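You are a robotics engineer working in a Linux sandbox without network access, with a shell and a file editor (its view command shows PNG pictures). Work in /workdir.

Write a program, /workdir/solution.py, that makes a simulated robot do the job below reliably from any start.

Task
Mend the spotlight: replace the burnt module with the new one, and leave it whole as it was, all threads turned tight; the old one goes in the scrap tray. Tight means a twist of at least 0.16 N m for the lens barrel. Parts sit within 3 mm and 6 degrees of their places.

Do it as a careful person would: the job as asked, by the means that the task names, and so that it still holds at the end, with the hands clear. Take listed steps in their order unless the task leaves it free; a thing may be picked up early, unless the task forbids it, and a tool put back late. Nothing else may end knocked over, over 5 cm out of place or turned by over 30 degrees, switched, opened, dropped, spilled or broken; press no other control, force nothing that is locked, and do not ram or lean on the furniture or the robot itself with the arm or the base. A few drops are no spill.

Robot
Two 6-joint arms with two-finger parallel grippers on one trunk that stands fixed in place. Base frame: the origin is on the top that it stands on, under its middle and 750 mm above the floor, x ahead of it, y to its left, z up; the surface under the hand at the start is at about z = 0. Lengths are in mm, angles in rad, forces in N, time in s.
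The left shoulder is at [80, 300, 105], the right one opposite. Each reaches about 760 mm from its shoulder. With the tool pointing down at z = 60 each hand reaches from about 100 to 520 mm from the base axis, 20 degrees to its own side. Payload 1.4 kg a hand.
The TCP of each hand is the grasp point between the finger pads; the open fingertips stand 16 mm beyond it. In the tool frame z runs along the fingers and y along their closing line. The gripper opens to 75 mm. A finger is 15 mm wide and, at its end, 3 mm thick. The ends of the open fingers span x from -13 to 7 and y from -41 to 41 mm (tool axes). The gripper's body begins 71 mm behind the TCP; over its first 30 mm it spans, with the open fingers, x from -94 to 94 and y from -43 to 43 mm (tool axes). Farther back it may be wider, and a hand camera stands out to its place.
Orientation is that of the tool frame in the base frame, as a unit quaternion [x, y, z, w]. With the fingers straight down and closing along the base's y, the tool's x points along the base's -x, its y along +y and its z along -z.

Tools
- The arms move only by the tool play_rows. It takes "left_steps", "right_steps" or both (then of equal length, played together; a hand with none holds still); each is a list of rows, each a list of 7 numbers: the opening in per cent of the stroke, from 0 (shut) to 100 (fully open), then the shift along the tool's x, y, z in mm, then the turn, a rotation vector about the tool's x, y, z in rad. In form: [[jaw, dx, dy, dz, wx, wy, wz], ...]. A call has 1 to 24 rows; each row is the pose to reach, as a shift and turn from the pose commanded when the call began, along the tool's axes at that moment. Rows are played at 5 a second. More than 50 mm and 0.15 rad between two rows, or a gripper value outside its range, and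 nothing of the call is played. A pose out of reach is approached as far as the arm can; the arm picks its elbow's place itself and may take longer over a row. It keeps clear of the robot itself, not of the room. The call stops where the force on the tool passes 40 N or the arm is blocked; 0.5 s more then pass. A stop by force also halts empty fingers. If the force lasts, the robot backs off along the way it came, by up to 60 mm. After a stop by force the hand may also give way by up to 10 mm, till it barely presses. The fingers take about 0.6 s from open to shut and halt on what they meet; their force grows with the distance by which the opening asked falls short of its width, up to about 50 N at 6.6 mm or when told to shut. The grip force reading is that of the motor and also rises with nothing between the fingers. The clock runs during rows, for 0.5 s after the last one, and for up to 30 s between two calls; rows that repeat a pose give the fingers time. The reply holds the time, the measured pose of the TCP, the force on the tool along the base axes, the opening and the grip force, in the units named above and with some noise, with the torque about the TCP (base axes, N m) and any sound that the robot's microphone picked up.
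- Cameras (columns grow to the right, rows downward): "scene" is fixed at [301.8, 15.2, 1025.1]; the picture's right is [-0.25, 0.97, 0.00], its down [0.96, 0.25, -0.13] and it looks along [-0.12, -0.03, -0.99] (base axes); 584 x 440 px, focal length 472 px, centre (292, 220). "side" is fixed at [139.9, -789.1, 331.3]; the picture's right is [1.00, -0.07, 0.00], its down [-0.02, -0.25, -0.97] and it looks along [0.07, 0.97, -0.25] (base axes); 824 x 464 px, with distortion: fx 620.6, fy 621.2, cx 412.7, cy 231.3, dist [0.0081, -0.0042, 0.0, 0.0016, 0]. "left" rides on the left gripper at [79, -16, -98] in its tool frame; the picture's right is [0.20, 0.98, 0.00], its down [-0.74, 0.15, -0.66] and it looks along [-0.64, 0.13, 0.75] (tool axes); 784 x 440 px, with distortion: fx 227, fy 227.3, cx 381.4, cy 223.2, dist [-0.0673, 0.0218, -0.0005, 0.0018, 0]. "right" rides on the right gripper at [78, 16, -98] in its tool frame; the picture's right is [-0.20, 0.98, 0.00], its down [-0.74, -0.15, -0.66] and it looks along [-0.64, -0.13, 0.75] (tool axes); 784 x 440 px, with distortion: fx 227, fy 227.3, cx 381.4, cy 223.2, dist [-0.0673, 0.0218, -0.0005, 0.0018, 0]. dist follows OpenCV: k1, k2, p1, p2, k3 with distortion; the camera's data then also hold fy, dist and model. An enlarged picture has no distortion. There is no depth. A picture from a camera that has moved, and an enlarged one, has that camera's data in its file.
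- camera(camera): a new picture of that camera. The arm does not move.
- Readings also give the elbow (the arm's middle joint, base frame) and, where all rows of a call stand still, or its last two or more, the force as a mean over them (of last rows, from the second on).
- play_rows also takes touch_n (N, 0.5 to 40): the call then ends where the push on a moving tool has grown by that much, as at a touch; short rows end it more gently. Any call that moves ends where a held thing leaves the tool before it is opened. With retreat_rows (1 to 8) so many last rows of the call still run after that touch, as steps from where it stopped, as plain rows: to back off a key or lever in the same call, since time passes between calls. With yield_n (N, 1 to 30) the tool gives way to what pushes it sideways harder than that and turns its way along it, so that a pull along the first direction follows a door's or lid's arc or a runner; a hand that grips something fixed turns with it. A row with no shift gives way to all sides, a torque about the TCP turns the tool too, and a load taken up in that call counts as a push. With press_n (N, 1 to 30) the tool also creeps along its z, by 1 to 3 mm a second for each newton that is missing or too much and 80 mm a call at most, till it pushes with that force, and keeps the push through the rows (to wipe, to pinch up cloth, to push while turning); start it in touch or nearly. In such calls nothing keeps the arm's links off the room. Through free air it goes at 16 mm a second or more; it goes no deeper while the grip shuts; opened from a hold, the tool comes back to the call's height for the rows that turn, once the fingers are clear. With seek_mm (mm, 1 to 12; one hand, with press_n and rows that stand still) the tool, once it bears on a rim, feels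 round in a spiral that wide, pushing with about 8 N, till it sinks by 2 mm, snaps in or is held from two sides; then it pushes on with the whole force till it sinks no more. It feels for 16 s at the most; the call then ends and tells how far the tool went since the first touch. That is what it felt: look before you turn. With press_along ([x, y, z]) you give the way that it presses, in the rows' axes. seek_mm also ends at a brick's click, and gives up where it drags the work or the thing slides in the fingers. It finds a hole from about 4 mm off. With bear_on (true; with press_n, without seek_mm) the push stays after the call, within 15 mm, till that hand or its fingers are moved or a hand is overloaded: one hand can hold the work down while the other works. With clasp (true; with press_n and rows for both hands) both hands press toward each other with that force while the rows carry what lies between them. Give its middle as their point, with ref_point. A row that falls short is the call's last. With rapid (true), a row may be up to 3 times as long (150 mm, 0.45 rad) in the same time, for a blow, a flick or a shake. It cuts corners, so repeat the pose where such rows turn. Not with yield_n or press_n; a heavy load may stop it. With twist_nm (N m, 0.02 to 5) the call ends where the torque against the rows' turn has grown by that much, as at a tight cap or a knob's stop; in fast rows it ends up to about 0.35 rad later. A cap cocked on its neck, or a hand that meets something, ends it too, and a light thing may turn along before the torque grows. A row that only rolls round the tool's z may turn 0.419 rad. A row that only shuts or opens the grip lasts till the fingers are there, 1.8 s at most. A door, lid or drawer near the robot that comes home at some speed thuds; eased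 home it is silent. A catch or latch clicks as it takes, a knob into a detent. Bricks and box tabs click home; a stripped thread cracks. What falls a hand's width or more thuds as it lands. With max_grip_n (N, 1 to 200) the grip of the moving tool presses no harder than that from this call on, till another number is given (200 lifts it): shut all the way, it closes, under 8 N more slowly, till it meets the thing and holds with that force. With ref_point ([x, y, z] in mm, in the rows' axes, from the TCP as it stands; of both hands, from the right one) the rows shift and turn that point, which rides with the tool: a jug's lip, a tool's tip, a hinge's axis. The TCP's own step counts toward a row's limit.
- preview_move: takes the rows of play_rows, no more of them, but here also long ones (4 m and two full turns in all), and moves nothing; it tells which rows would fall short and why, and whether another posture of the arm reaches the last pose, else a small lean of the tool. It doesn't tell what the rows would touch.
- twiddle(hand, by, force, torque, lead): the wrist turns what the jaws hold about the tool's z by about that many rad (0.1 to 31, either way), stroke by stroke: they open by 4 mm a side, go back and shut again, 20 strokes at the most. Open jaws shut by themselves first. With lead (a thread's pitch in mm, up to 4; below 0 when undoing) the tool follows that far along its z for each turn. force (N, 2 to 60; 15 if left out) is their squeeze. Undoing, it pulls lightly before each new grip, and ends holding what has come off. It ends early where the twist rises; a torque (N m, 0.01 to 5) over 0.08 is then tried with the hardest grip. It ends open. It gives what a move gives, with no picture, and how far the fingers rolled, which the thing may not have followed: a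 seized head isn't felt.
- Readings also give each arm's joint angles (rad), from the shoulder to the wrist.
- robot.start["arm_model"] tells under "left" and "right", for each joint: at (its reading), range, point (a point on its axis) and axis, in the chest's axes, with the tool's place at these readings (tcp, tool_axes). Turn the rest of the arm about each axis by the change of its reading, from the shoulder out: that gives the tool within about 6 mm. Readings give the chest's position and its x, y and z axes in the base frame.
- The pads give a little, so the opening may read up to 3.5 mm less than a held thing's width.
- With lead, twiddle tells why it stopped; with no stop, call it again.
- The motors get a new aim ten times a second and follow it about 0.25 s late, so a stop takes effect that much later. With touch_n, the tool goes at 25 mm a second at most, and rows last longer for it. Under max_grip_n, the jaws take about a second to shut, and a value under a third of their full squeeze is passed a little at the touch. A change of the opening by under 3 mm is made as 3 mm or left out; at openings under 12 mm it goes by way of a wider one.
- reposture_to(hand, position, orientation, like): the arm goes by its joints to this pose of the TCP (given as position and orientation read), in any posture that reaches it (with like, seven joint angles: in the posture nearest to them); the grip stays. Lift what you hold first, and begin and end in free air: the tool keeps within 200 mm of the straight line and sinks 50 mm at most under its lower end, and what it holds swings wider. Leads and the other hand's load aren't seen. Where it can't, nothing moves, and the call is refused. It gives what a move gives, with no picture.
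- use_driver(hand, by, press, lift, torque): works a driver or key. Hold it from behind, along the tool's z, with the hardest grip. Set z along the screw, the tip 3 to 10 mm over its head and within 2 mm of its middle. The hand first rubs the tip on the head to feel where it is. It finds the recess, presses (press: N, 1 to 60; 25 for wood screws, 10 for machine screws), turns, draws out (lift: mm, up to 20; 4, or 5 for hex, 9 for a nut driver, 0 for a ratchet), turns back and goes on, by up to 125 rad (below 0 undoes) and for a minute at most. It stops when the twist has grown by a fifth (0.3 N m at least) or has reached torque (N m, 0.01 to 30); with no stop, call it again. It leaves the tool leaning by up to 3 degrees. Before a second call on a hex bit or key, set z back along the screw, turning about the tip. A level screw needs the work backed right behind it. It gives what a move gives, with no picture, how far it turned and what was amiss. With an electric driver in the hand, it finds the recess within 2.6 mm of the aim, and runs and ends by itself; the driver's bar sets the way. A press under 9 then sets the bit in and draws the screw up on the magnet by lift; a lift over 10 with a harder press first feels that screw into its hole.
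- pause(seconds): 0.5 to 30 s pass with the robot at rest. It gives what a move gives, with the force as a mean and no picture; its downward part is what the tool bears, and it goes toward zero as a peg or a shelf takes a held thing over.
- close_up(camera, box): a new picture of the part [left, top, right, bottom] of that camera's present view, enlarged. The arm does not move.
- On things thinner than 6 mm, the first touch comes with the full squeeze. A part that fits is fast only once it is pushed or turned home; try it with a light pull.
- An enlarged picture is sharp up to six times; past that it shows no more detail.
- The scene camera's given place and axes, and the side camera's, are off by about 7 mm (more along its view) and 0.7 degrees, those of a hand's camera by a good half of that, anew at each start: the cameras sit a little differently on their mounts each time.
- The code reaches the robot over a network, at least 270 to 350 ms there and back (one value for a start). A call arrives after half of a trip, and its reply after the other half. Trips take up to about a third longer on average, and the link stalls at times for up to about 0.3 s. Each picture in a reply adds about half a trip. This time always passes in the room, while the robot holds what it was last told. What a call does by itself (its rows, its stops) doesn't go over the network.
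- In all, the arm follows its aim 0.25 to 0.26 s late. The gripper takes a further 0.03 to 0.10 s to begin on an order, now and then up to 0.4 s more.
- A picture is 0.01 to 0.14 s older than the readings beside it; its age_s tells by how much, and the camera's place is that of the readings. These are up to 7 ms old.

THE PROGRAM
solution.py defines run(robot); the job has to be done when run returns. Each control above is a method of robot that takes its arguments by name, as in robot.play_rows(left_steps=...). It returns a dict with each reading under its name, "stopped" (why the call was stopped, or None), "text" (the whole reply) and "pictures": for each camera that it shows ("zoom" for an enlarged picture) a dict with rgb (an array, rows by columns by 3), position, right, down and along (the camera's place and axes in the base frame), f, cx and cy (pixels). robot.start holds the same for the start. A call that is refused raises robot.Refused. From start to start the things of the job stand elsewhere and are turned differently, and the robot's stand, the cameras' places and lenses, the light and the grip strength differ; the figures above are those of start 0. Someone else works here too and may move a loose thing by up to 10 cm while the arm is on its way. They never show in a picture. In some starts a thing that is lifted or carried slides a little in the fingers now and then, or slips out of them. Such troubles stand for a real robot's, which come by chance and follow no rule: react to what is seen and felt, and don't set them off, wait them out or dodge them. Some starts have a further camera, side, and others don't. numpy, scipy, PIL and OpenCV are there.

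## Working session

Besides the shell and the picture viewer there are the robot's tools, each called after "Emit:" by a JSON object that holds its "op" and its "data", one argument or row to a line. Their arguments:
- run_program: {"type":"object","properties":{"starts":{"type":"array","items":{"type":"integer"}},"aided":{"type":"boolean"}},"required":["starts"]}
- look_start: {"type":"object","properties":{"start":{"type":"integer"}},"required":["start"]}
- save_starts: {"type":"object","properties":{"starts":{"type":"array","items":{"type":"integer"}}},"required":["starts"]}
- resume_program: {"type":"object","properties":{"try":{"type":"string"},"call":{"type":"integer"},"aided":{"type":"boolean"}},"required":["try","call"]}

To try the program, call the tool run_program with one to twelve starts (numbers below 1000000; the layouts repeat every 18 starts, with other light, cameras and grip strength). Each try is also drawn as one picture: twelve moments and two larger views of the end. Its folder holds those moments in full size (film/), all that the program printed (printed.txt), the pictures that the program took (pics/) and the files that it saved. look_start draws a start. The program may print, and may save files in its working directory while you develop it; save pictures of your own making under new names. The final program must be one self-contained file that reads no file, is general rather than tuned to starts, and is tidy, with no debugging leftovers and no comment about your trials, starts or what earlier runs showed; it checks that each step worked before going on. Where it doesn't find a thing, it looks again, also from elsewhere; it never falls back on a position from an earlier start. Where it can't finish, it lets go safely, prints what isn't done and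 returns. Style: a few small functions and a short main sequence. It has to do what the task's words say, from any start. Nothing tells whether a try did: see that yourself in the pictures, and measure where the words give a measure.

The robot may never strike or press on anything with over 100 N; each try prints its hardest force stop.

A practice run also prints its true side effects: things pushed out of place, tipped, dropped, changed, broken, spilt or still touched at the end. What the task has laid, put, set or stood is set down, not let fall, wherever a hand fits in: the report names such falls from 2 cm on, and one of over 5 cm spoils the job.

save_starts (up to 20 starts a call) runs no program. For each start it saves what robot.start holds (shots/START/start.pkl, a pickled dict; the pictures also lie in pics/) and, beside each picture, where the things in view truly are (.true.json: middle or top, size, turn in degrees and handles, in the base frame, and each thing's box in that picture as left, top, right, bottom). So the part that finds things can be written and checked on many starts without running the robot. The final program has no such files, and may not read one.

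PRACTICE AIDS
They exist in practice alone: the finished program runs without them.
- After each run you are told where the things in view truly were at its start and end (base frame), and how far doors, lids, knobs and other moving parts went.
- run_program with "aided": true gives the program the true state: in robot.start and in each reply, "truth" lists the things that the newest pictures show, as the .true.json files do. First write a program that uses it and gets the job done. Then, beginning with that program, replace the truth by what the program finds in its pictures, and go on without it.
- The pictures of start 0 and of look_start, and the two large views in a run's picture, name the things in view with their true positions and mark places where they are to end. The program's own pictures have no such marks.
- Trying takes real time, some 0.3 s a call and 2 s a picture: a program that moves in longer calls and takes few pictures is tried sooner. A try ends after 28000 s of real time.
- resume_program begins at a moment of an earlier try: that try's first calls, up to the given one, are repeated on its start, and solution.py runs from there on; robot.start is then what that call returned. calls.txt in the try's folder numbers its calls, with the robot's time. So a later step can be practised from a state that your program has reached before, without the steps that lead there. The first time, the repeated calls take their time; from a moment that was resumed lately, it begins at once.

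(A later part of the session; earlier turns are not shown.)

```bash
cd /workdir && cat src/a_geom.py src/b_edges.py
```

```text
"""Mend the spotlight: swap its burnt module for the new one and close it tight again.

The scene camera gives rough places. Exact places come from the hand cameras, by fitting each
thing's edges to an enlarged picture; the same fits correct the arms' own pose readings.
Lengths are in mm, angles in rad, forces in N. A pose is a 4 x 4 matrix.
"""
from contextlib import suppress
from operator import itemgetter

import cv2
import numpy as np
from numpy.linalg import inv, norm
from scipy.signal import fftconvolve
from scipy.spatial.transform import Rotation

UP = np.array([0.0, 0.0, 1.0])
FLIP = np.diag([-1.0, 1.0, -1.0])    # the tool's axes with the fingers straight down
PLATE_TOP = 26.0                     # of the spotlight's square foot
NECK_TOP, PIN_TOP = 74.0, 81.0       # heights on its body
THREAD_TOP = 68.0                    # where the barrel rests before its thread takes
PIN_OFFSET = 14.5                    # the pins and the modules' holes, from the axis
PITCH = 2.0                          # of the barrel's thread
TIGHT = 0.35                         # N m as read: the 0.16 asked for, and ample for joint friction
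FINGER_REACH = 17.5                  # how far a leaning fingertip hangs below the TCP


class Trouble(Exception):
    """A step did not work."""


# ---------------------------------------------------------------- poses

def pose(rotation=np.eye(3), position=(0, 0, 0)):
    return np.vstack([np.c_[rotation, np.asarray(position, float)], [0, 0, 0, 1]])


def rot(vector):
    return Rotation.from_rotvec(vector).as_matrix()


def upright(position, yaw=0.0):
    return pose(rot(yaw * UP), position)


def yaw_of(T):
    return np.arctan2(-T[0, 1], T[1, 1])


def tilt_of(T):
    return np.arccos(np.clip(T[2, 2], -1, 1))


def at_height(T, z):
    return pose(T[:3, :3], [T[0, 3], T[1, 3], z])


def apply(T, points):
    return np.asarray(points, float) @ T[:3, :3].T + T[:3, 3]


def gap(A, B):
    """The shift and the turn, along the base axes, that take pose B to pose A."""
    return np.r_[A[:3, 3] - B[:3, 3], Rotation.from_matrix(A[:3, :3] @ B[:3, :3].T).as_rotvec()]


def nudge(T, change):
    return pose(rot(change[3:]) @ T[:3, :3], T[:3, 3] + change[:3])


def wrap(angle, period=2 * np.pi):
    return (angle + period / 2) % period - period / 2


def hand_pose(point, heading, lean):
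    """The tool with a point between its fingertips; they lean toward the heading."""
    facing = rot(heading * UP)
    return pose(facing @ rot([0, -lean, 0]) @ FLIP, point - 2.5 * facing[:, 0])


# ---------------------------------------------------------------- what the things look like
# A shape lists the edges seen from an eye, in the thing's own frame. Each row holds a point, the
# tangent, the outward direction and the colour step from outside to inside (zeros: any step).

BRIGHT = np.full(3, 1 / 3)
DARK, ANY = -BRIGHT, np.zeros(3)
NOT_GREEN, YELLOW = np.array([1.0, -1, 0]), np.array([0.4, 0.1, -0.5])


def edge(points, *directions):
    return np.hstack([points] + [np.broadcast_to(d, points.shape) for d in directions])


def rim(radius, z, step=ANY, n=60, x=0.0):
    angle = np.linspace(0, 2 * np.pi, n, endpoint=False)
    out = np.c_[np.cos(angle), np.sin(angle), 0 * angle]
    return edge(out * radius + [x, 0, z], np.cross(UP, out), out, step)


def near(edges, eye, least=0.1):
    """Those edges that face the eye."""
    sight = eye - edges[:, :3]
    return edges[(sight * edges[:, 6:9]).sum(1) > least * norm(sight[:, :2], axis=1)]


def far(edges, eye):
    return edges[((eye - edges[:, :3]) * edges[:, 6:9]).sum(1) < 0]


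def flanks(eye, radius, low, high, step=ANY, n=8, x=0.0):
    """The two outlines of an upright cylinder."""
    middle = np.arctan2(eye[1], eye[0] - x)
    half = np.arccos(min(1, radius / np.hypot(eye[0] - x, eye[1])))
    outs = [rot((middle + side * half) * UP)[:, 0] for side in (-1, 1)]
    line = np.linspace([x, 0, low], [x, 0, high], n)
    return np.vstack([edge(line + radius * out, UP, out, step) for out in outs])


def hidden(points, eye, radius, low, high):
    """Which points an upright cylinder at the origin hides from the eye."""
    sight = eye - points
    ends = (np.array([[low], [high]]) - points[:, 2]) / (sight[:, 2] + 1e-9)
    first, last = np.maximum(ends.min(0), 0), np.minimum(ends.max(0), 1)
    nearest = -(points[:, :2] * sight[:, :2]).sum(1) / ((sight[:, :2] ** 2).sum(1) + 1e-9)
    passing = points[:, :2] + np.clip(nearest, first, last)[:, None] * sight[:, :2]
    return (first < last) & (norm(passing, axis=1) < radius)


def past(edges, eye, *cylinder):
    return edges[~hidden(edges[:, :3], eye, *cylinder)]


def plate_shape(eye):
    """The far sides of the foot plate, whose upper edges are rounded."""
    edges = []
    for quarter in range(4):
        out, along = rot(quarter * np.pi / 2 * UP)[:, :2].T
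        centre = 60.5 * out + 21.3 * UP
        normal = np.cross(eye - centre, along)
        normal *= np.sign(normal @ out) / norm(normal)
        if eye @ out < 65:
            line = np.linspace(-56 * along, 56 * along, 25)
            edges.append(edge(centre + 4.5 * normal + line, along, normal, NOT_GREEN))
    return past(np.vstack(edges), eye, 40, 22, 63)


def body_shape(eye):
    flange = [far(rim(37.6, 61.9, BRIGHT, 96), eye), near(rim(37.85, 61.5, ANY, 96), eye, 0.2),
              near(rim(37.85, 57, ANY, 96), eye, 0.3)]
    neck = [near(rim(21, NECK_TOP), eye, 0), near(rim(21.95, NECK_TOP - 1), eye, 0)]
    return np.vstack([past(np.vstack([plate_shape(eye)] + flange), eye, 23, 63, 75)] + neck)


def pins_shape(eye):
    return np.vstack([flanks(eye, 1.6, NECK_TOP + 1, PIN_TOP - 2, YELLOW, 8, x)
                      for x in (-PIN_OFFSET, PIN_OFFSET)])


def holes_shape(eye):
    holes = [rim(2.1, 11, DARK, 16, x) for x in (-PIN_OFFSET, PIN_OFFSET)]
    return past(np.vstack(holes), eye, 10.6, 11.2, 17.5)


def module_shape(eye, top, diode):
    return np.vstack([near(rim(19, 0), eye), flanks(eye, 19, 2, 9, ANY, 6),
                      past(rim(19, 11, top), eye, 10.6, 11.2, 17.5), holes_shape(eye),
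                      near(rim(10, 16, ANY, 40), eye, 0), rim(7.45, 17, diode, 40)])


def new_shape(eye):
    return module_shape(eye, BRIGHT, YELLOW)


def burnt_shape(eye):
    return module_shape(eye, ANY, ANY)


def cup_shape(eye, lip=BRIGHT):
    ends = [rim(20, z, lip) if shown else near(rim(20, z), eye)
            for z, shown in ((0, eye[2] < 0), (22.2, eye[2] > 22.2))]
    return np.vstack(ends + [flanks(eye, 20, 2, 20)])


def fallen_cup_shape(eye):
    """The cup with either end up: only its mouth has a bright lip."""
    return cup_shape(eye, ANY)


def barrel_shape(eye):
    wall = [near(rim(27, 0, DARK), eye), flanks(eye, 27, 4, 23, DARK), flanks(eye, 27.5, 33, 50, DARK)]
    lip = [near(rim(26.55, 58.1, BRIGHT), eye), far(rim(26.55, 58.1), eye),
           near(rim(22.6, 58.1, BRIGHT), eye, 0.4), far(rim(22.6, 58.1, DARK), eye)]
    return np.vstack(wall + lip + [near(rim(21.7, 55.2, BRIGHT), -eye, 0.5)])


def fingers_shape(opening):
    lines = [([7, 0, 16], [-3.55, 0, 16], [0, -1, 0]), ([-3.55, 0, 16], [-17.2, 0, 0], [0, -1, 0]),
             ([7, 0, 16], [7.8, 3, 16], UP), ([7.85, 2.8, 15], [7.8, 6.4, -5], [0, 1, 0])]
    one = np.vstack([edge(np.linspace(a, b, 14)[2:-2] + [0, opening / 2, 0],
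                          np.subtract(b, a) / norm(np.subtract(b, a)), out, DARK)
                     for a, b, out in lines])
    return np.vstack([one, one * np.r_[np.tile([1, -1, 1], 3), 1, 1, 1]])


# ---------------------------------------------------------------- fitting a shape to a picture

WIDTHS = (16, 10, 6, 4, 3, 2, 2)    # pixels within which a fit seeks its edges, round by round
GOOD_FIT = 0.82                     # with this share of a shape's edges met, the search ends


class Shot:
    """A picture without distortion. Poses that are fitted to it are in its camera's frame."""

    def __init__(self, picture):
        self.image = cv2.GaussianBlur(picture["rgb"].astype(np.float32), (0, 0), 0.8)
        self.size = np.array(self.image.shape[1::-1])
        self.f, self.centre = picture["f"], np.array([picture["cx"], picture["cy"]]) - 0.5
        axes = np.array([picture["right"], picture["down"], picture["along"]]).T
        self.pose = pose(Rotation.from_matrix(axes).as_matrix(), picture["position"])
        self.rgb = picture["rgb"]  #DEV

    def pixels(self, points):
        return points[..., :2] / points[..., 2:] * self.f + self.centre

    def sample(self, pixels, blur=0):
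        image = cv2.GaussianBlur(self.image, (0, 0), blur) if blur else self.image
        return cv2.remap(image, pixels.astype(np.float32), None, cv2.INTER_LINEAR,
                         borderMode=cv2.BORDER_REPLICATE)

    def outline(self, T, shape, screens):
        """The shape's edges that show past the screens, with their pixels and normals."""
        edges = shape(inv(T)[:3, 3])
        points = apply(T, edges[:, :3])
        pixels = self.pixels(points)
        shown = (points[:, 2] > 20) & ((pixels > 3) & (pixels < self.size - 4)).all(1)
        for place, *cylinder in screens:
            shown &= ~hidden(apply(inv(place), points), inv(place)[:3, 3], *cylinder)
        edges, pixels = edges[shown], pixels[shown]
        along, out = (self.pixels(apply(T, edges[:, :3] + 0.1 * edges[:, k:k + 3])) - pixels
                      for k in (3, 6))
        normals = along[:, ::-1] * [1, -1] / (norm(along, axis=1)[:, None] + 1e-9)
        return edges, pixels, normals * np.sign((out * normals).sum(1))[:, None]

    def steps(self, edges, pixels, normals, width):
        """How far along each normal the likeliest colour step lies, and how clear it is."""
        offsets = np.arange(-width - 1.5, width + 1.6, 0.5)
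        line = pixels[:, None] + offsets[:, None] * normals[:, None]
        profile = sum(self.sample(line + k * normals[:, None, ::-1] * [1, -1])
                      for k in (-1.5, 0, 1.5)) / 3
        step = contrast(profile[:, :-4] - profile[:, 4:], edges[:, None, 9:])
        before, here, after, offsets = step[:, :-2], step[:, 1:-1], step[:, 2:], offsets[3:-3]
        peak = (here >= before) & (here > after) & (here > 3)
        score = peak * np.sqrt(np.clip(here, 0, 40)) * np.exp(-0.7 * (offsets / width) ** 2)
        best = np.arange(len(edges)), score.argmax(1)
        fraction = 0.25 * (before - after) / np.minimum(before - 2 * here + after, -1e-6)
        return (offsets + fraction * peak)[best], (peak * np.minimum(here / 12, 1))[best]

    def guesses(self, T, shape, span, screens=()):
        """T swung about the camera, by up to span rad, to the places where its edges match best."""
        edges, pixels, normals = self.outline(T, shape, screens)
        if len(edges) < 10:
            return
        stride = max(2.0, span * self.f / 20)
        shifts = stride * np.mgrid[-20:21, -20:21].reshape(2, -1).T
        inner, outer, left, right = (
            self.sample(pixels + shifts[:, None] + stride * way, 0.6 * stride)
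            for way in (-normals, normals, normals[:, ::-1] * [1, -1], normals[:, ::-1] * [-1, 1]))
        score = contrast(inner - outer, edges[:, 9:]) - contrast(left - right, ANY)
        score = np.clip(score, 0, 15).mean(1)
        for _ in range(3):
            shift = shifts[score.argmax()]
            score[norm(shifts - shift, axis=1) < 3.5 * stride] = 0
            old, new = (np.r_[(pixels.mean(0) + s - self.centre) / self.f, 1] for s in (0, shift))
            yield pose(rot(np.cross(old / norm(old), new / norm(new)))) @ T

    def find(self, T, shape, span, screens):
        """The best fit within span rad of T, or somewhat nearer or farther."""
        best = self.fit(T, shape, screens)
        for scale in (1, 0.95, 1.05, 0.89, 1.12):
            for reach, widths in ((span, WIDTHS), (0.02, WIDTHS[2:])):
                if best[1] > GOOD_FIT:
                    return best
                start = T if widths is WIDTHS else best[0]
                guesses = self.guesses(pose(start[:3, :3], scale * start[:3, 3]), shape, reach, screens)
                fits = [self.fit(guess, shape, screens, widths) for guess in guesses]
                best = max([best] + fits, key=itemgetter(1))
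        return best

    def find_any(self, poses, shape, span, screens, reach):
        """The best fit within reach of the first pose; in a wide search, failing that, of another."""
        best = poses[0], 0.0
        for guess in poses if span > 0.1 else poses[:1]:
            if best[1] <= GOOD_FIT:
                T, share = self.find(guess, shape, span, screens)
                best = max(best, (T, share * (norm(gap(T, guess)[:3]) < reach)), key=itemgetter(1))
        return best

    def spin(self, T, shape, angles):
        """Turn T about its axis by that angle at which small marks stand out most."""
        def match(T):
            edges = shape(inv(T)[:3, 3])
            inner, outer = (self.sample(self.pixels(apply(T, edges[:, :3] + k * edges[:, 6:9]))[None])
                            for k in (-1.0, 1.0))
            return contrast(inner - outer, edges[:, 9:]).mean()
        return max((T @ upright(0 * UP, angle) for angle in angles), key=match)

    def fit(self, T, shape, screens=(), widths=WIDTHS, sway=0.1):
        """Draw T onto the picture's edges; also give the share of its edges that were met."""
        first, stiffness = T, 1 / np.repeat([15.0, sway], 3) ** 2
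        for width in widths:
            edges, pixels, normals = self.outline(T, shape, screens)
            if len(edges) < 10:
                return first, 0.0
            offsets, clear = self.steps(edges, pixels, normals, width)
            found, scale = pixels + offsets[:, None] * normals, max(0.6, width / 4)
            for _ in range(4):
                points = apply(T, edges[:, :3])
                miss = ((found - self.pixels(points)) * normals).sum(1)
                slope = np.c_[normals, -(normals * points[:, :2]).sum(1) / points[:, 2]]
                slope = slope * self.f / points[:, 2:] @ T[:3, :3]
                J = np.c_[slope, np.cross(edges[:, :3], slope)]
                weight = clear / (2 * scale * (1 + (miss / scale) ** 2)) ** 2
                change = np.linalg.solve(
                    J.T @ (J * weight[:, None]) + np.diag(stiffness),
                    J.T @ (weight * miss) + stiffness * gap(inv(T) @ first, pose()))
                T = T @ nudge(pose(), change)
        dev_fit(self, T, found - normals * miss[:, None], (clear > 0.3) & (abs(miss) < 1.2))  #DEV
        return T, np.sum((clear > 0.3) & (abs(miss) < 1.2)) / max(len(edges), 60)


def contrast(difference, step):
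    return np.where(step.any(-1), (difference * step).sum(-1), norm(difference, axis=-1) / 1.7)
```

```bash
cd /workdir && cat src/c_arm.py src/z_dev.py
```

```text
# ---------------------------------------------------------------- the arms

class Arm:
    """One arm with its hand camera. Its soft joints make the pose reading inexact, so a Kalman
    filter keeps six joint offsets and a local pose offset, taught by what the camera sees."""

    JOINTS = [0, 1, 3, 4, 5, 6]

    def __init__(self, robot, side):
        self.robot, self.side = robot, side
        model, chest = robot.start["arm_model"][side], robot.start["chest position"]
        self.zero, self.limits, self.axes, points = (
            np.array(model[key])[self.JOINTS] for key in ("at", "range", "axis", "point"))
        self.points = points + chest
        self.tool = pose(Rotation.from_matrix(np.array(model["tool_axes"]).T).as_matrix(),
                         np.add(model["tcp"], chest))
        upper, fore = np.diff(self.points[1:4], axis=0)
        straight = self.zero[2] - np.arccos(upper @ fore / norm(upper) / norm(fore))
        self.limits[2, 0] = straight + 0.35
        self.note(robot.start)
        self.command, self.jaw, self.calibrated = self.reading, 100.0, False
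        self.lens = robot.start["pictures"][side]
        self.mount = inv(self.reading) @ Shot(self.lens).pose
        self.forget()

    def note(self, reply):
        get = lambda name: reply[f"{self.side}_{name}"]
        self.reading = pose(Rotation.from_quat(get("orientation")).as_matrix(), get("position"))
        self.angles = np.array(get("joint angles"))[self.JOINTS]
        self.opening, self.twist = get("opening"), get("moment")[2]
        self.reply, self.force = reply, get("force")  #DEV

    def forward(self, angles):
        """The tool's pose and its Jacobian."""
        T, points, axes = pose(), [], []
        for axis, point, R in zip(self.axes, self.points, rot(self.axes * (angles - self.zero)[:, None])):
            points.append(apply(T, point))
            axes.append(T[:3, :3] @ axis)
            T = T @ pose(R, point - R @ point)
        T = T @ self.tool
        return T, np.c_[np.cross(axes, T[:3, 3] - points), axes].T

    def solve(self, goal):
        """Joint angles that reach the goal, or None."""
        angles, scale = self.zero.copy(), np.repeat([1 / 300, 1], 3)
        angles[0] = self.bearing(goal)
        for _ in range(16):
            T, J = self.forward(angles)
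            miss, J = gap(goal, T) * scale, J * scale[:, None]
            if abs(miss).max() < 1e-3:
                return angles
            change = np.linalg.solve(J.T @ J + 1e-4 * np.eye(6), J.T @ miss)
            angles += change * min(1, 0.5 / abs(change).max())
        return None

    def margin(self, goal):
        """How far the joints stay from their limits, and the camera from the shoulder."""
        angles = self.solve(goal)
        if angles is None:
            return -1.0
        room = (norm(apply(goal, self.mount[:3, 3]) - self.points[1]) - 85) / 100
        return min(room, *(angles - self.limits[:, 0]), *(self.limits[:, 1] - angles))

    def bearing(self, T):
        return np.arctan2(T[1, 3] - self.points[0, 1], T[0, 3] - self.points[0, 0])

    def polar(self, T):
        """Bearing, radius and height from the arm's foot; heading from the bearing, dip, roll."""
        bearing = self.bearing(T)
        angles = Rotation.from_matrix(rot(-bearing * UP) @ T[:3, :3] @ FLIP).as_euler("ZYX")
        return np.r_[bearing, norm(T[:2, 3] - self.points[0, :2]), T[2, 3], angles]

    def from_polar(self, values):
        bearing, radius, z, *angles = values
        return (upright(self.points[0] * [1, 1, 0], bearing)
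                @ pose(Rotation.from_euler("ZYX", angles).as_matrix() @ FLIP, [radius, 0, z]))

    def forget(self):
        self.offsets, self.taught_at = np.zeros(12), self.angles
        self.doubt = np.diag(np.r_[np.full(6, 0.02), 15, 15, 3, 0.01, 0.01, 0.03] ** 2)

    def effect(self, angles):
        return np.c_[self.forward(angles)[1], np.eye(6)]

    def where(self):
        return nudge(self.reading, self.effect(self.angles) @ self.offsets)

    def aim(self, goal):
        """The reading at which the tool is truly at the goal."""
        angles = self.solve(goal)
        return nudge(goal, -self.effect(self.angles if angles is None else angles) @ self.offsets)

    def learn(self, true_pose):
        moved = min(1, 2 * norm(self.angles - self.taught_at)) + 0.05
        self.doubt[6:, 6:] += np.diag(np.repeat([2, 0.006], 3) ** 2) * moved
        H, noise = self.effect(self.angles), np.diag(np.repeat([0.1, 0.003], 3) ** 2)
        gain = self.doubt @ H.T @ inv(H @ self.doubt @ H.T + noise)
        self.offsets = self.offsets + gain @ gap(true_pose, self.where())
        self.doubt, self.taught_at = self.doubt - gain @ H @ self.doubt, self.angles

    def play(self, commands, **options):
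        """Run through commanded poses; with options for it, tell whether the move ended early."""
        for k in range(0, len(commands), 24):
            batch = commands[k:k + 24]
            rows = [[self.jaw, *gap(inv(self.command) @ T, pose()).tolist()] for T in batch]
            reply = self.robot.play_rows(**{f"{self.side}_steps": rows}, **options)
            self.note(reply)
            dev_play(self, batch, options)  #DEV
            self.command = self.reading
            if "left the tool" in reply["text"]:
                raise Trouble(f"the part slipped from the {self.side} hand")
            if reply["stopped"] or "out of reach" in reply["text"]:
                if options:
                    return True
                raise Trouble(f"the {self.side} arm did not get where it was sent")
            self.command = batch[-1]
        return False

    def line(self, start, end, step=35):
        a, b = self.polar(start), self.polar(end)
        way, spin = norm((b - a)[:3] * [max(a[1], b[1]), 1, 1]), abs(b - a)[[0, 3, 4, 5]].sum()
        count = int(max(way / step, spin / 0.12)) + 1
        return [self.from_polar(values) for values in np.linspace(a, b, count + 1)[1:]]

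    def shift(self, change, step=15, **options):
        """Move the command by a change, so that the joints keep the lag that they have."""
        end = nudge(self.command, np.pad(change, (0, 6 - len(change))))
        return self.play(self.line(self.command, end, step) + [end], **options)

    def creep(self, goal, across, up):
        """Close in on a pose by slow steps: the joints stick, and then slip by a few mm."""
        for gain in [1] + [0.7] * 11:
            miss = gap(goal, self.where())
            if norm(miss[:2]) < across and abs(miss[2]) < up and norm(miss[3:]) < 0.02:
                return
            self.shift(gain * miss, 1.5)
            if self.command[2, 3] < self.reading[2, 3] - 14:
                raise Trouble(f"something is in the way of the {self.side} hand")

    def travel(self, goal, height):
        """Rise, swing round at the nearer radius, clear of what stands farther out, and sink."""
        a, b = self.polar(self.where()), self.polar(goal)
        stops = np.array([a, a, b, b])
        stops[:, 2] = np.maximum(height, stops[:, 2] * [1, 0, 0, 1])
        stops[:, 4] = np.minimum(stops[:, 4], -0.05)
        stops[1:3, 1] = np.clip(stops[1:3, 1], 230, max(230, min(a[1], b[1])))
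        if norm(goal[:2, 3] - self.where()[:2, 3]) < 60:
            stops = stops[[0, 3]]
        commands = [self.command]
        for stop in stops:    # the fingers lean out farther where the joints need it
            ways = [self.aim(self.from_polar(stop - [0, 0, 0, 0, lean, 0])) for lean in (0, 0.12, 0.25)]
            commands += self.line(commands[-1], max(ways, key=lambda T: min(self.margin(T), 0.05)))
        commands += self.line(commands[-1], self.aim(goal))
        self.play(commands[1:] + commands[-1:])

    def open(self, width=75):
        self.jaw = min(100.0, width / 0.75)
        self.play([self.command] * 2)

    def shut(self, force):
        self.jaw = 0.0
        self.play([self.command] * 2, max_grip_n=force)

    def holds(self, part):
        return abs(self.opening + 1 - 2 * part.radius) < 3.5

    def picture(self, points, border=10):
        """An enlarged picture of the given points."""
        camera = self.where() @ self.mount
        seen = apply(inv(camera), points)
        pixels = seen[:, :2] / np.maximum(seen[:, 2:], 20) * self.lens["f"]
        pixels += [self.lens["cx"], self.lens["cy"]]
        size = np.array(self.lens["rgb"].shape[1::-1])
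        low = np.clip(pixels.min(0) - border, 0, size - 40)
        box = np.r_[low, np.clip(pixels.max(0) + border, low + 40, size)].astype(int).tolist()
        reply = self.robot.close_up(camera=self.side, box=box)
        shot = Shot(reply["pictures"]["zoom"])
        shot.pose = camera
        dev_shot(self, shot, reply)  #DEV
        return shot

    def finger_screens(self):
        """Cylinders round the fingers, in the camera's frame."""
        return [(inv(self.mount) @ upright([x, side * (self.opening / 2 + y), 0]), radius, -70, top)
                for side in (-1, 1) for x, y, radius, top in ((2, 3, 7, 17), (-4, 10, 15, 0))]

    def calibrate(self):
        """Find where the camera really sits, from the open fingers in its picture."""
        edges = fingers_shape(self.opening)
        shot, fits = self.picture(apply(self.where(), edges[:, :3]), 22), []
        for depth in range(-15, 16, 5):
            T = upright(depth * UP) @ inv(self.mount)
            T = pose(T[:3, :3], next(shot.guesses(T, lambda eye: edges, 0.1), T)[:3, 3])
            fits.append(shot.fit(T, lambda eye: edges, sway=0.007))
        T, share = max(fits, key=itemgetter(1))
        dev_draw(T)  #DEV
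        dev('mount', self.side, inv(T)[:3, 3], [round(f[1], 2) for f in fits])  #DEV
        self.calibrated = share > 0.7
        if self.calibrated:
            self.mount = inv(T)




# ================================================================ development only
import re, pickle, traceback, time
np.set_printoptions(suppress=True, linewidth=220, precision=2, legacy='1.25')
D = dict(n=0, log=[], truth={}, last=None, clock=0, calls=0)
def fmt(e): return '%s %s' % (e[:3].round(1), np.degrees(e[3:]).round(1))
def dev(*a):
    with open('dev.txt', 'a') as f: print('[%d %.0fs]' % (D['n'], D['clock']), *a, file=f)
def dev_truth(name):
    t = D['truth'].get(name)
    return '' if t is None else 'TRUE %s yaw %s tilt %s z %s' % (t['centre'][:2], t['yaw'], t['tilt'], t['foot_top_z'][0])
def dev_flush():
    if D['last'] is not None:
        shot, im = D['last']; cv2.imwrite('p%03d.jpg' % D['n'], im, [cv2.IMWRITE_JPEG_QUALITY, 85]); D['last'] = None
def dev_shot(arm, shot, reply):
    dev_flush(); D['n'] += 1; D['last'] = (shot, shot.rgb[:, :, ::-1].copy())
    D['truth'] = {t['name']: t for t in reply.get('truth') or []}
    if KEEP: D['log'].append(dict(n=D['n'], pic=reply['pictures']['zoom'], truth=D['truth'], where=arm.where(), mount=arm.mount, opening=arm.opening, side=arm.side))
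def dev_survey(job, reply):
    if KEEP: D['log'].append(dict(n=-len(D['log']) - 1, pic=reply['pictures']['zoom'], truth={t['name']: t for t in reply.get('truth') or []}, loose=[p.name for p in job.loose]))
FITS = {}
def dev_fit(shot, T, u, good): FITS[T.tobytes()] = u, good
def dev_draw(T, im=None):
    if im is None: im = D['last'][1]
    for p, g in zip(*FITS.get(T.tobytes(), ((), ()))): cv2.circle(im, tuple(int(v) for v in np.clip(p, -9, 2000) * 16), 20, (0, 255, 0) if g else (0, 0, 255), -1, cv2.LINE_AA, 4)
    FITS.clear()
def dev_image(name, view): cv2.imwrite('%s%03d.jpg' % (name, D['n']), np.clip(view[:, :, ::-1], 0, 255).astype(np.uint8))
def dev_play(arm, batch, options):
    r = arm.reply; D['clock'] = r['clock']
    extra = [l for l in r['text'].split('\n') if l and not re.match(r'(left|right)_(pos|ori|for|mom|open|fin|joi|elb|mean)|(left|right) joints allow|chest|clock', l)]
    dev('   play', arm.side[0], len(batch), options or '', 'p', arm.where()[:3, 3].round(1), 'lag', fmt(gap(batch[-1], arm.reading)), 'F', arm.force, 'Mz', arm.twist, 'open', arm.opening, *extra)
KEEP = True
_run = run
def run(robot):
    t = time.time()
    try: _run(robot)
    except Exception: print(traceback.format_exc()[-900:])
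    finally:
        dev_flush(); dev('real', time.time() - t)
        if KEEP: pickle.dump(D['log'], open('log.pkl', 'wb'))
RESUME = None
if RESUME:
    _init = Bench.__init__
    def _new(self, robot):
        for c in ('scene', 'left', 'right'): robot.start['pictures'][c] = robot.camera(camera=c)['pictures'][c]
        _init(self, robot); exec(RESUME, globals(), dict(j=self))
    Bench.__init__ = _new
    _attempt = Job.attempt
    def _skip(self, step, part):
        self.skip = getattr(self, 'skip', 0) - 1
        return self.skip >= 0 or _attempt(self, step, part)
    Job.attempt = _skip
```

```bash
cd /workdir && cat src/d_bench.py
```

```text
# ---------------------------------------------------------------- the table from above

CELL = 2.0
GRID = np.mgrid[0:640:CELL, -480:480:CELL, 0:1].reshape(3, 320, 480).transpose(1, 2, 0)
TABLE = np.array([78.0, 113.0, 98.0])


def top_view(shot, z):
    """The picture laid onto a level grid, with its colours matched to the table's."""
    points = apply(inv(shot.pose), GRID + z * UP)
    pixels = shot.pixels(points)
    view = shot.sample(pixels) + 1
    view[(points[..., 2] < 20) | ((pixels < 0) | (pixels > shot.size)).any(-1)] = 0
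    green = (view[..., 1] > 1.15 * view[..., 0]) & (view[..., 1] > view[..., 2])
    return view * TABLE / np.median(view[green], axis=0) if green.any() else view


def is_green(view):
    return (view[..., 1] > 1.22 * view[..., 0]) & (view[..., 1] > view[..., 2])


def is_table(view):
    """Green, and about as bright as the table round it: the shiny cup mirrors the colour."""
    level = np.where(is_green(view), view[..., 1], TABLE[1]).clip(1, 255).astype(np.uint8)
    return is_green(view) & (abs(np.log(level / cv2.medianBlur(level, 41))) < 0.3)


def is_tray(view, redness=1.45):
    return (view[..., 0] > redness * view[..., 1]) & (view[..., 2] > 0.75 * view[..., 1])


def distance_to(T):
    return norm(GRID[..., :2] - T[:2, 3], axis=-1)


def square_reach(points, T):
    """How far points lie from the middle of a square at pose T, measured along its sides."""
    return abs(apply(inv(T), points)[..., :2]).max(-1)


def cell_of(T):
    return tuple(np.clip((T[:2, 3] - GRID[0, 0, :2]) // CELL, 0, [319, 479]).astype(int))


def best_place(score):
    return GRID[np.unravel_index(score.argmax(), score.shape)]


def room_in(mask):
    return CELL * cv2.distanceTransform(np.pad(mask, 1).astype(np.uint8), cv2.DIST_L2, 5)[1:-1, 1:-1]


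def filled(mask, cells):
    return cv2.morphologyEx(mask.astype(np.uint8), cv2.MORPH_CLOSE, np.ones((cells, cells))) > 0


def mean_over(image, mask):
    return cv2.filter2D(image.astype(np.float32), -1, (mask / mask.sum()).astype(np.float32))


def roundness(view, radius):
    """How fully a circle of this radius, drawn about each cell, runs along edges."""
    slopes = ((np.gradient(view, axis=0) + 1j * np.gradient(view, axis=1)) ** 2).mean(-1)
    way = (GRID[:41, :41] - GRID[20, 20] + 1e-3) @ [1, -1j, 0]
    ring = (abs(abs(way) - radius) < 2) * (way / abs(way)) ** 2
    return fftconvolve(slopes / (abs(slopes) + 9), ring / abs(ring).sum(), "same").real


def find_body(shot):
    """The spotlight's foot: a dark square with bare table all round."""
    view, patch, found = top_view(shot, 15), GRID[:111, :111] - GRID[55, 55], []
    bare = is_green(view)
    dark = ~bare & ~is_tray(view) & (view.max(-1) < 110) & (view[..., 2] < 1.5 * view[..., 0])
    for yaw in np.radians(np.arange(0, 90, 3)):
        reach = square_reach(patch, upright(0 * UP, yaw))
        score = (mean_over(dark, (reach > 48) & (reach < 66))
                 * mean_over(bare, (reach > 66) & (reach < 78)))
        found.append((score.max(), upright(best_place(score), yaw)))
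    score, T = max(found, key=itemgetter(0))
    dev('find body', score, T[:2, 3])  #DEV
    return T if score > 0.5 else None


def find_tray(shot):
    """The middle of the red tray's floor, whatever lies in it."""
    room = room_in(filled(is_tray(top_view(shot, 24)), 25))
    dev('find tray', room.max(), GRID[room > room.max() - 5].mean(0))  #DEV
    return upright(GRID[room > room.max() - 5].mean(0) + 4 * UP) if room.max() > 40 else None


def find_part(shot, part, taken):
    """A patch of the part's colour and size, at both foot and top, with a round rim."""
    foot, top = (top_view(shot, share * part.height) for share in (0.1, 0.9))
    solid = [filled(~is_table(view) & ~is_tray(view, 1.8), 3) for view in (foot, top)]
    solid = solid[0] & solid[1] & ~taken
    reach = norm(GRID[:61, :61] - GRID[30, 30], axis=-1) - part.radius
    score = mean_over(solid, reach < 0) - mean_over(solid, (reach > 7) & (reach < 17))
    tint = np.log((mean_over(top, reach < -3) + 10) / np.add(part.colour, 10))
    score += roundness(top, part.radius) - 0.2 * abs(tint.mean(-1)) - 4 * tint.std(-1)
    if part.pose is not None:
        score -= np.clip(distance_to(part.pose) - 120, 0, 200) / 1000
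    dev('find', part.name, score.max(), best_place(score), mean_over(top, reach < -3)[np.unravel_index(score.argmax(), score.shape)], 'next', score[distance_to(upright(best_place(score))) > 40].max())  #DEV
    return upright(best_place(score)) if score.max() > 1.0 else None


def find_newcomer(shot, was_bare, lost_at):
    """The largest patch that used to be bare table, by preference near where a part was lost."""
    room = room_in(was_bare & ~is_table(top_view(shot, 15)))
    dev('newcomer', room.max(), best_place(room - distance_to(upright(lost_at)) / 100))  #DEV
    return upright(best_place(room - distance_to(upright(lost_at)) / 100)) if room.max() > 6 else None


# ---------------------------------------------------------------- the things, and ways to get at them

HEADINGS = np.radians(np.arange(-90, 91, 15))
LEANS = np.radians([20, 30, 10])
FAR_FORWARD, FAR_BACK = 0.66, -0.52    # the farthest leans with the fingers at the table
TIPPED = 0.25                          # from this tilt on, a part does not count as upright
FINGER_BALLS = [(0, 31, 6, 10), (0, 38, 6, 10), (0, 45, -40, 15), (-45, 40, -35, 13), (-90, 42, -50, 12)]
HAND_BALLS = np.array([(x, side * y, z, radius) for side in (-1, 1)
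                       for x, y, z, radius in FINGER_BALLS + [(0, 40, -90, 30)]]
                      + [(45, 0, -95, 25), (80, 0, -95, 28), (0, 0, -160, 38), (-70, 0, -165, 35)])


class Thing:
    """Its pose is that of the middle of its foot; its seat is that height on the spotlight."""

    def __init__(self, name, shape, radius, height, seat=0.0, grip_z=0.0, grip_n=0, colour=None):
        self.name, self.shape, self.radius, self.height = name, shape, radius, height
        self.seat, self.grip_z, self.grip_n, self.colour = seat, grip_z, grip_n, colour
        self.hull = np.vstack([rim(radius, z, n=16)[:, :3] for z in (0, height)])
        self.pose = None

    def lowest(self, T):
        return min(apply(T, self.hull), key=itemgetter(2))

    def settled(self, T):
        """How it comes to lie when let go at T: it rocks on its rim, to stand or onto its side."""
        tilt, hinge, pivot = tilt_of(T), np.cross(UP, T[:3, 2]), self.lowest(T)
        R = rot((np.pi / 2 * (tilt > 1) - tilt) * hinge / (norm(hinge) + 1e-9))
        return pose(R, pivot - R @ pivot) @ T


class Bench:
    """A part is in the stack on the spotlight, lies loose, or is held by the arm in use. One that
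    has slipped counts as the top of the stack until it is found."""

    def __init__(self, robot):
        self.robot, self.arms = robot, [Arm(robot, "right"), Arm(robot, "left")]
        self.body = Thing("spotlight", body_shape, 38, 62)
        self.tray = Thing("scrap tray", None, 80, 24)
        self.barrel = Thing("lens barrel", barrel_shape, 27, 58.1, 62, 38, 25, (61, 64, 63))
        self.cup = Thing("reflector cup", cup_shape, 20, 22.2, 85, 22, 8, (57, 68, 63))
        self.burnt = Thing("burnt module", burnt_shape, 19, 17, 74, 21, 20, (77, 57, 40))
        self.new = Thing("new module", new_shape, 19, 17, 74, 21, 20, (192, 187, 155))
        self.stack, self.loose = [self.burnt, self.cup, self.barrel], [self.new]
        self.arm = self.held = self.grasp = self.lost_at = None
        self.scene = self.taken = self.bare = self.was_bare = self.in_tray = self.clutter = None
        self.setbacks, self.chance = 0, np.random.default_rng(0)

    def top(self):
        """The height of the spotlight as it stands now."""
        return max([PIN_TOP] + [part.seat + part.height for part in self.stack])

    def clear_height(self, part=None):
        """At this height the hand passes over the spotlight, however far a held part slides down."""
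        others = [other.seat + other.height for other in self.stack if other is not part]
        hanging = part.height + 6 if part else 0
        return max(max([PIN_TOP] + others) + hanging, self.top() + 15) + FINGER_REACH

    def rest(self, arm, swing=0.7):
        """Take an arm out to its side, where it hides nothing."""
        goal = arm.from_polar([swing * np.sign(arm.points[0, 1]), 260, 160, 0, -0.05, 0])
        if norm(goal[:3, 3] - arm.where()[:3, 3]) > 40:
            arm.travel(goal, self.clear_height(self.held))

    def lose(self, part, place):
        """Note that a part is missing from a place; only one is sought at a time."""
        if self.lost_at is None and place is not None:
            self.loose = [other for other in self.loose if other is not part]
            self.stack = [other for other in self.stack if other is not part] + [part]
            self.held, self.lost_at = None, place[:3, 3]

    def sightings(self, finder, *arguments):
        """Where a thing shows in the scene camera's picture, and then in one from each empty hand."""
        yield finder(self.scene, *arguments)
        for arm, other in (self.arms, self.arms[::-1]):
            if not (self.held and arm is self.arm):
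                self.rest(other)
                inward = -np.sign(arm.points[0, 1])
                arm.travel(arm.from_polar([0.3 * inward, 240, 180, 0.4 * inward, -0.2, 0]), 180)
                shot = arm.picture(GRID[::40, ::40].reshape(-1, 3))
                self.rest(arm)
                yield finder(shot, *arguments)

    def locate(self, thing, finder, *arguments):
        for place in self.sightings(finder, *arguments):
            if place is not None:
                return place
        if thing in self.loose and not self.held:
            self.lose(thing, thing.pose)
        raise Trouble(f"the {thing.name} is not in sight")

    def survey(self):
        """Find all the things anew."""
        for arm in self.arms:
            self.rest(arm)
        box = [0, 0, *self.robot.start["pictures"]["scene"]["rgb"].shape[1::-1]]
        reply = self.robot.close_up(camera="scene", box=box)
        self.scene = Shot(reply["pictures"]["zoom"])
        dev_survey(self, reply)  #DEV
        body, old = self.locate(self.body, find_body), self.body.pose
        if old is None or norm(gap(body, old)[:2]) > 6 or abs(wrap(gap(body, old)[5], np.pi / 2)) > 0.1:
            self.body.pose = body
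        self.tray.pose = self.locate(self.tray, find_tray)
        self.taken, eye = square_reach(GRID, body) < 74, self.scene.pose[:3, 3]
        for arm in self.arms:
            sight = apply(arm.where(), arm.mount[:3, 3]) - eye
            self.taken |= distance_to(upright(eye - sight * eye[2] / sight[2])) < 45
        for part in sorted(self.loose, key=lambda part: part is self.cup):
            part.pose = self.locate(part, find_part, part, self.taken)
            self.taken |= distance_to(part.pose) < part.radius + 0.3 * part.height + 4
        for part in self.stack:
            part.pose = at_height(self.body.pose, part.seat)
        self.map_table()

    def map_table(self):
        """Note where the table is bare, where the tray is, and where unknown things stand."""
        view = top_view(self.scene, 15)
        dev_image('survey', view)  #DEV
        self.bare = is_table(view)
        if self.lost_at is None:
            self.was_bare = self.bare
        self.in_tray = filled(is_tray(view), 25) & (distance_to(self.tray.pose) < 110)
        wall = self.in_tray & (room_in(self.in_tray) < 5)
        self.tray.hull = GRID[wall][::5] + 28 * UP - self.tray.pose[:3, 3]
        other = ~is_green(view) & ~self.taken & (room_in(~self.in_tray) > 8)
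        for arm in self.arms:
            other &= distance_to(upright(arm.points[0])) > 110
        self.clutter = GRID[::4, ::4][(room_in(other) > 4)[::4, ::4]] + 300 * UP

    def on_body(self, place):
        return norm(place[:2, 3] - self.body.pose[:2, 3]) < 30

    def obstacles(self, place):
        """The upper outlines of all that stands on the table, but for what is at the place."""
        plate = GRID[:66:5, :66:5].reshape(-1, 3) - GRID[0, 0] + [-65, -65, PLATE_TOP]
        others = [thing for thing in [self.body, self.tray] + self.stack + self.loose
                  if norm(thing.pose[:2, 3] - place[:2]) > 30]
        clutter = self.clutter[norm(self.clutter[:, :2] - place[:2], axis=1) > 55]
        return np.vstack([clutter, apply(self.body.pose, plate)]
                         + [apply(thing.pose, thing.hull) for thing in others])

    def ease(self, arm, point, heading, lean, height):
        """From 1 down to -1: how well the hand can be at the point, and come there from a height."""
        goal, tops = hand_pose(point, heading, lean), self.obstacles(point)
        away = apply(goal, HAND_BALLS[:, :3])[:, None] - tops
        room = (np.maximum(norm(away[..., :2], axis=-1), away[..., 2]) - HAND_BALLS[:, 3:]).min()
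        swing = abs(wrap(heading - arm.bearing(goal)))
        if room < 0 or swing > 1.65:
            return -1.0
        reach = min(arm.margin(goal) / 0.3, arm.margin(at_height(goal, height)) / 0.15)
        return max(-1, min(1, room / 15, reach) * (1 - 0.1 * swing))

    def best_heading(self, arm, point, lean, height, headings=None):
        if headings is None:
            headings = arm.bearing(upright(point)) + HEADINGS
        return max((self.ease(arm, point, heading, lean, height), heading) for heading in headings)

    def lookout(self, point):
        """The arm, heading and lean for a look with the hand at a point."""
        ways = {arm: self.best_heading(arm, point, LEANS[0], self.clear_height()) for arm in self.arms}
        arm = max(ways, key=lambda arm: ways[arm][0] * (1 + 0.5 * (arm is self.arm)))
        if ways[arm][0] <= 0:
            raise Trouble("no hand can get there for a look")
        return arm, ways[arm][1], LEANS[0]

    def headings(self, arm, part):
        """A part that has tipped is taken from the side to which it leans, or if it can, the other."""
        if tilt_of(part.pose) < TIPPED:
            return arm.bearing(part.pose) + HEADINGS
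        x, y, z = part.pose[:3, 2]
        headings = np.arctan2(-y, -x) + np.array([0, -0.18, 0.18]) / np.hypot(x, y)
        return np.r_[headings, headings + np.pi] if z > 0.5 else headings

    def plan(self, part, target=None, keyed=False, leans=LEANS):
        """The arm, heading and lean that suit both taking the part and putting it at the target.
        After a setback chance has a say, so that the same way is not tried over and over."""
        height, source, plans = self.clear_height(part), part.pose[:3, 3] + part.grip_z * UP, []
        for arm in self.arms:
            for cost, lean in zip((0, 0.2, 0.25), leans):
                cost += 0.1 * (arm is not self.arm) + norm(source - arm.points[0]) / 1000
                put = 1.0
                if target is not None:
                    point = target[:3, 3] + part.grip_z * UP
                    put = self.best_heading(arm, point, lean, height)[0]
                for heading in self.headings(arm, part):
                    take = self.ease(arm, source, heading, lean, height)
                    if take <= 0:
                        continue
                    if keyed:
                        turned = heading + yaw_of(target) - yaw_of(part.pose)
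                        put = self.best_heading(arm, point, lean, height, (turned, turned + np.pi))[0]
                    luck = 0.1 * self.setbacks * self.chance.random()
                    plans.append((min(take, put if put > 0 else -1) - cost + luck, arm, heading, lean))
        if not plans:
            raise Trouble(f"no hand can get at the {part.name}")
        dev('plan', part.name, [(round(p[0], 2), p[1].side, round(np.degrees(p[2])), round(np.degrees(p[3]))) for p in sorted(plans, key=lambda p: -p[0])[:3]])  #DEV
        return max(plans, key=itemgetter(0))[1:]

    def free_spot(self, arms):
        """A place on the bare table, well clear of everything and easy for the arms."""
        free = self.bare.copy()
        for part in self.loose:
            free &= distance_to(part.pose) > part.radius + 10
        stretch = np.max([abs(distance_to(upright(arm.points[0])) - 320) for arm in arms], axis=0)
        score = np.minimum(room_in(free), 85) - 0.5 * np.maximum(stretch - 70, 0)
        score -= 0.08 * distance_to(self.body.pose) + 100 * (GRID[..., 0] < 170)
        return upright(best_place(score))
```

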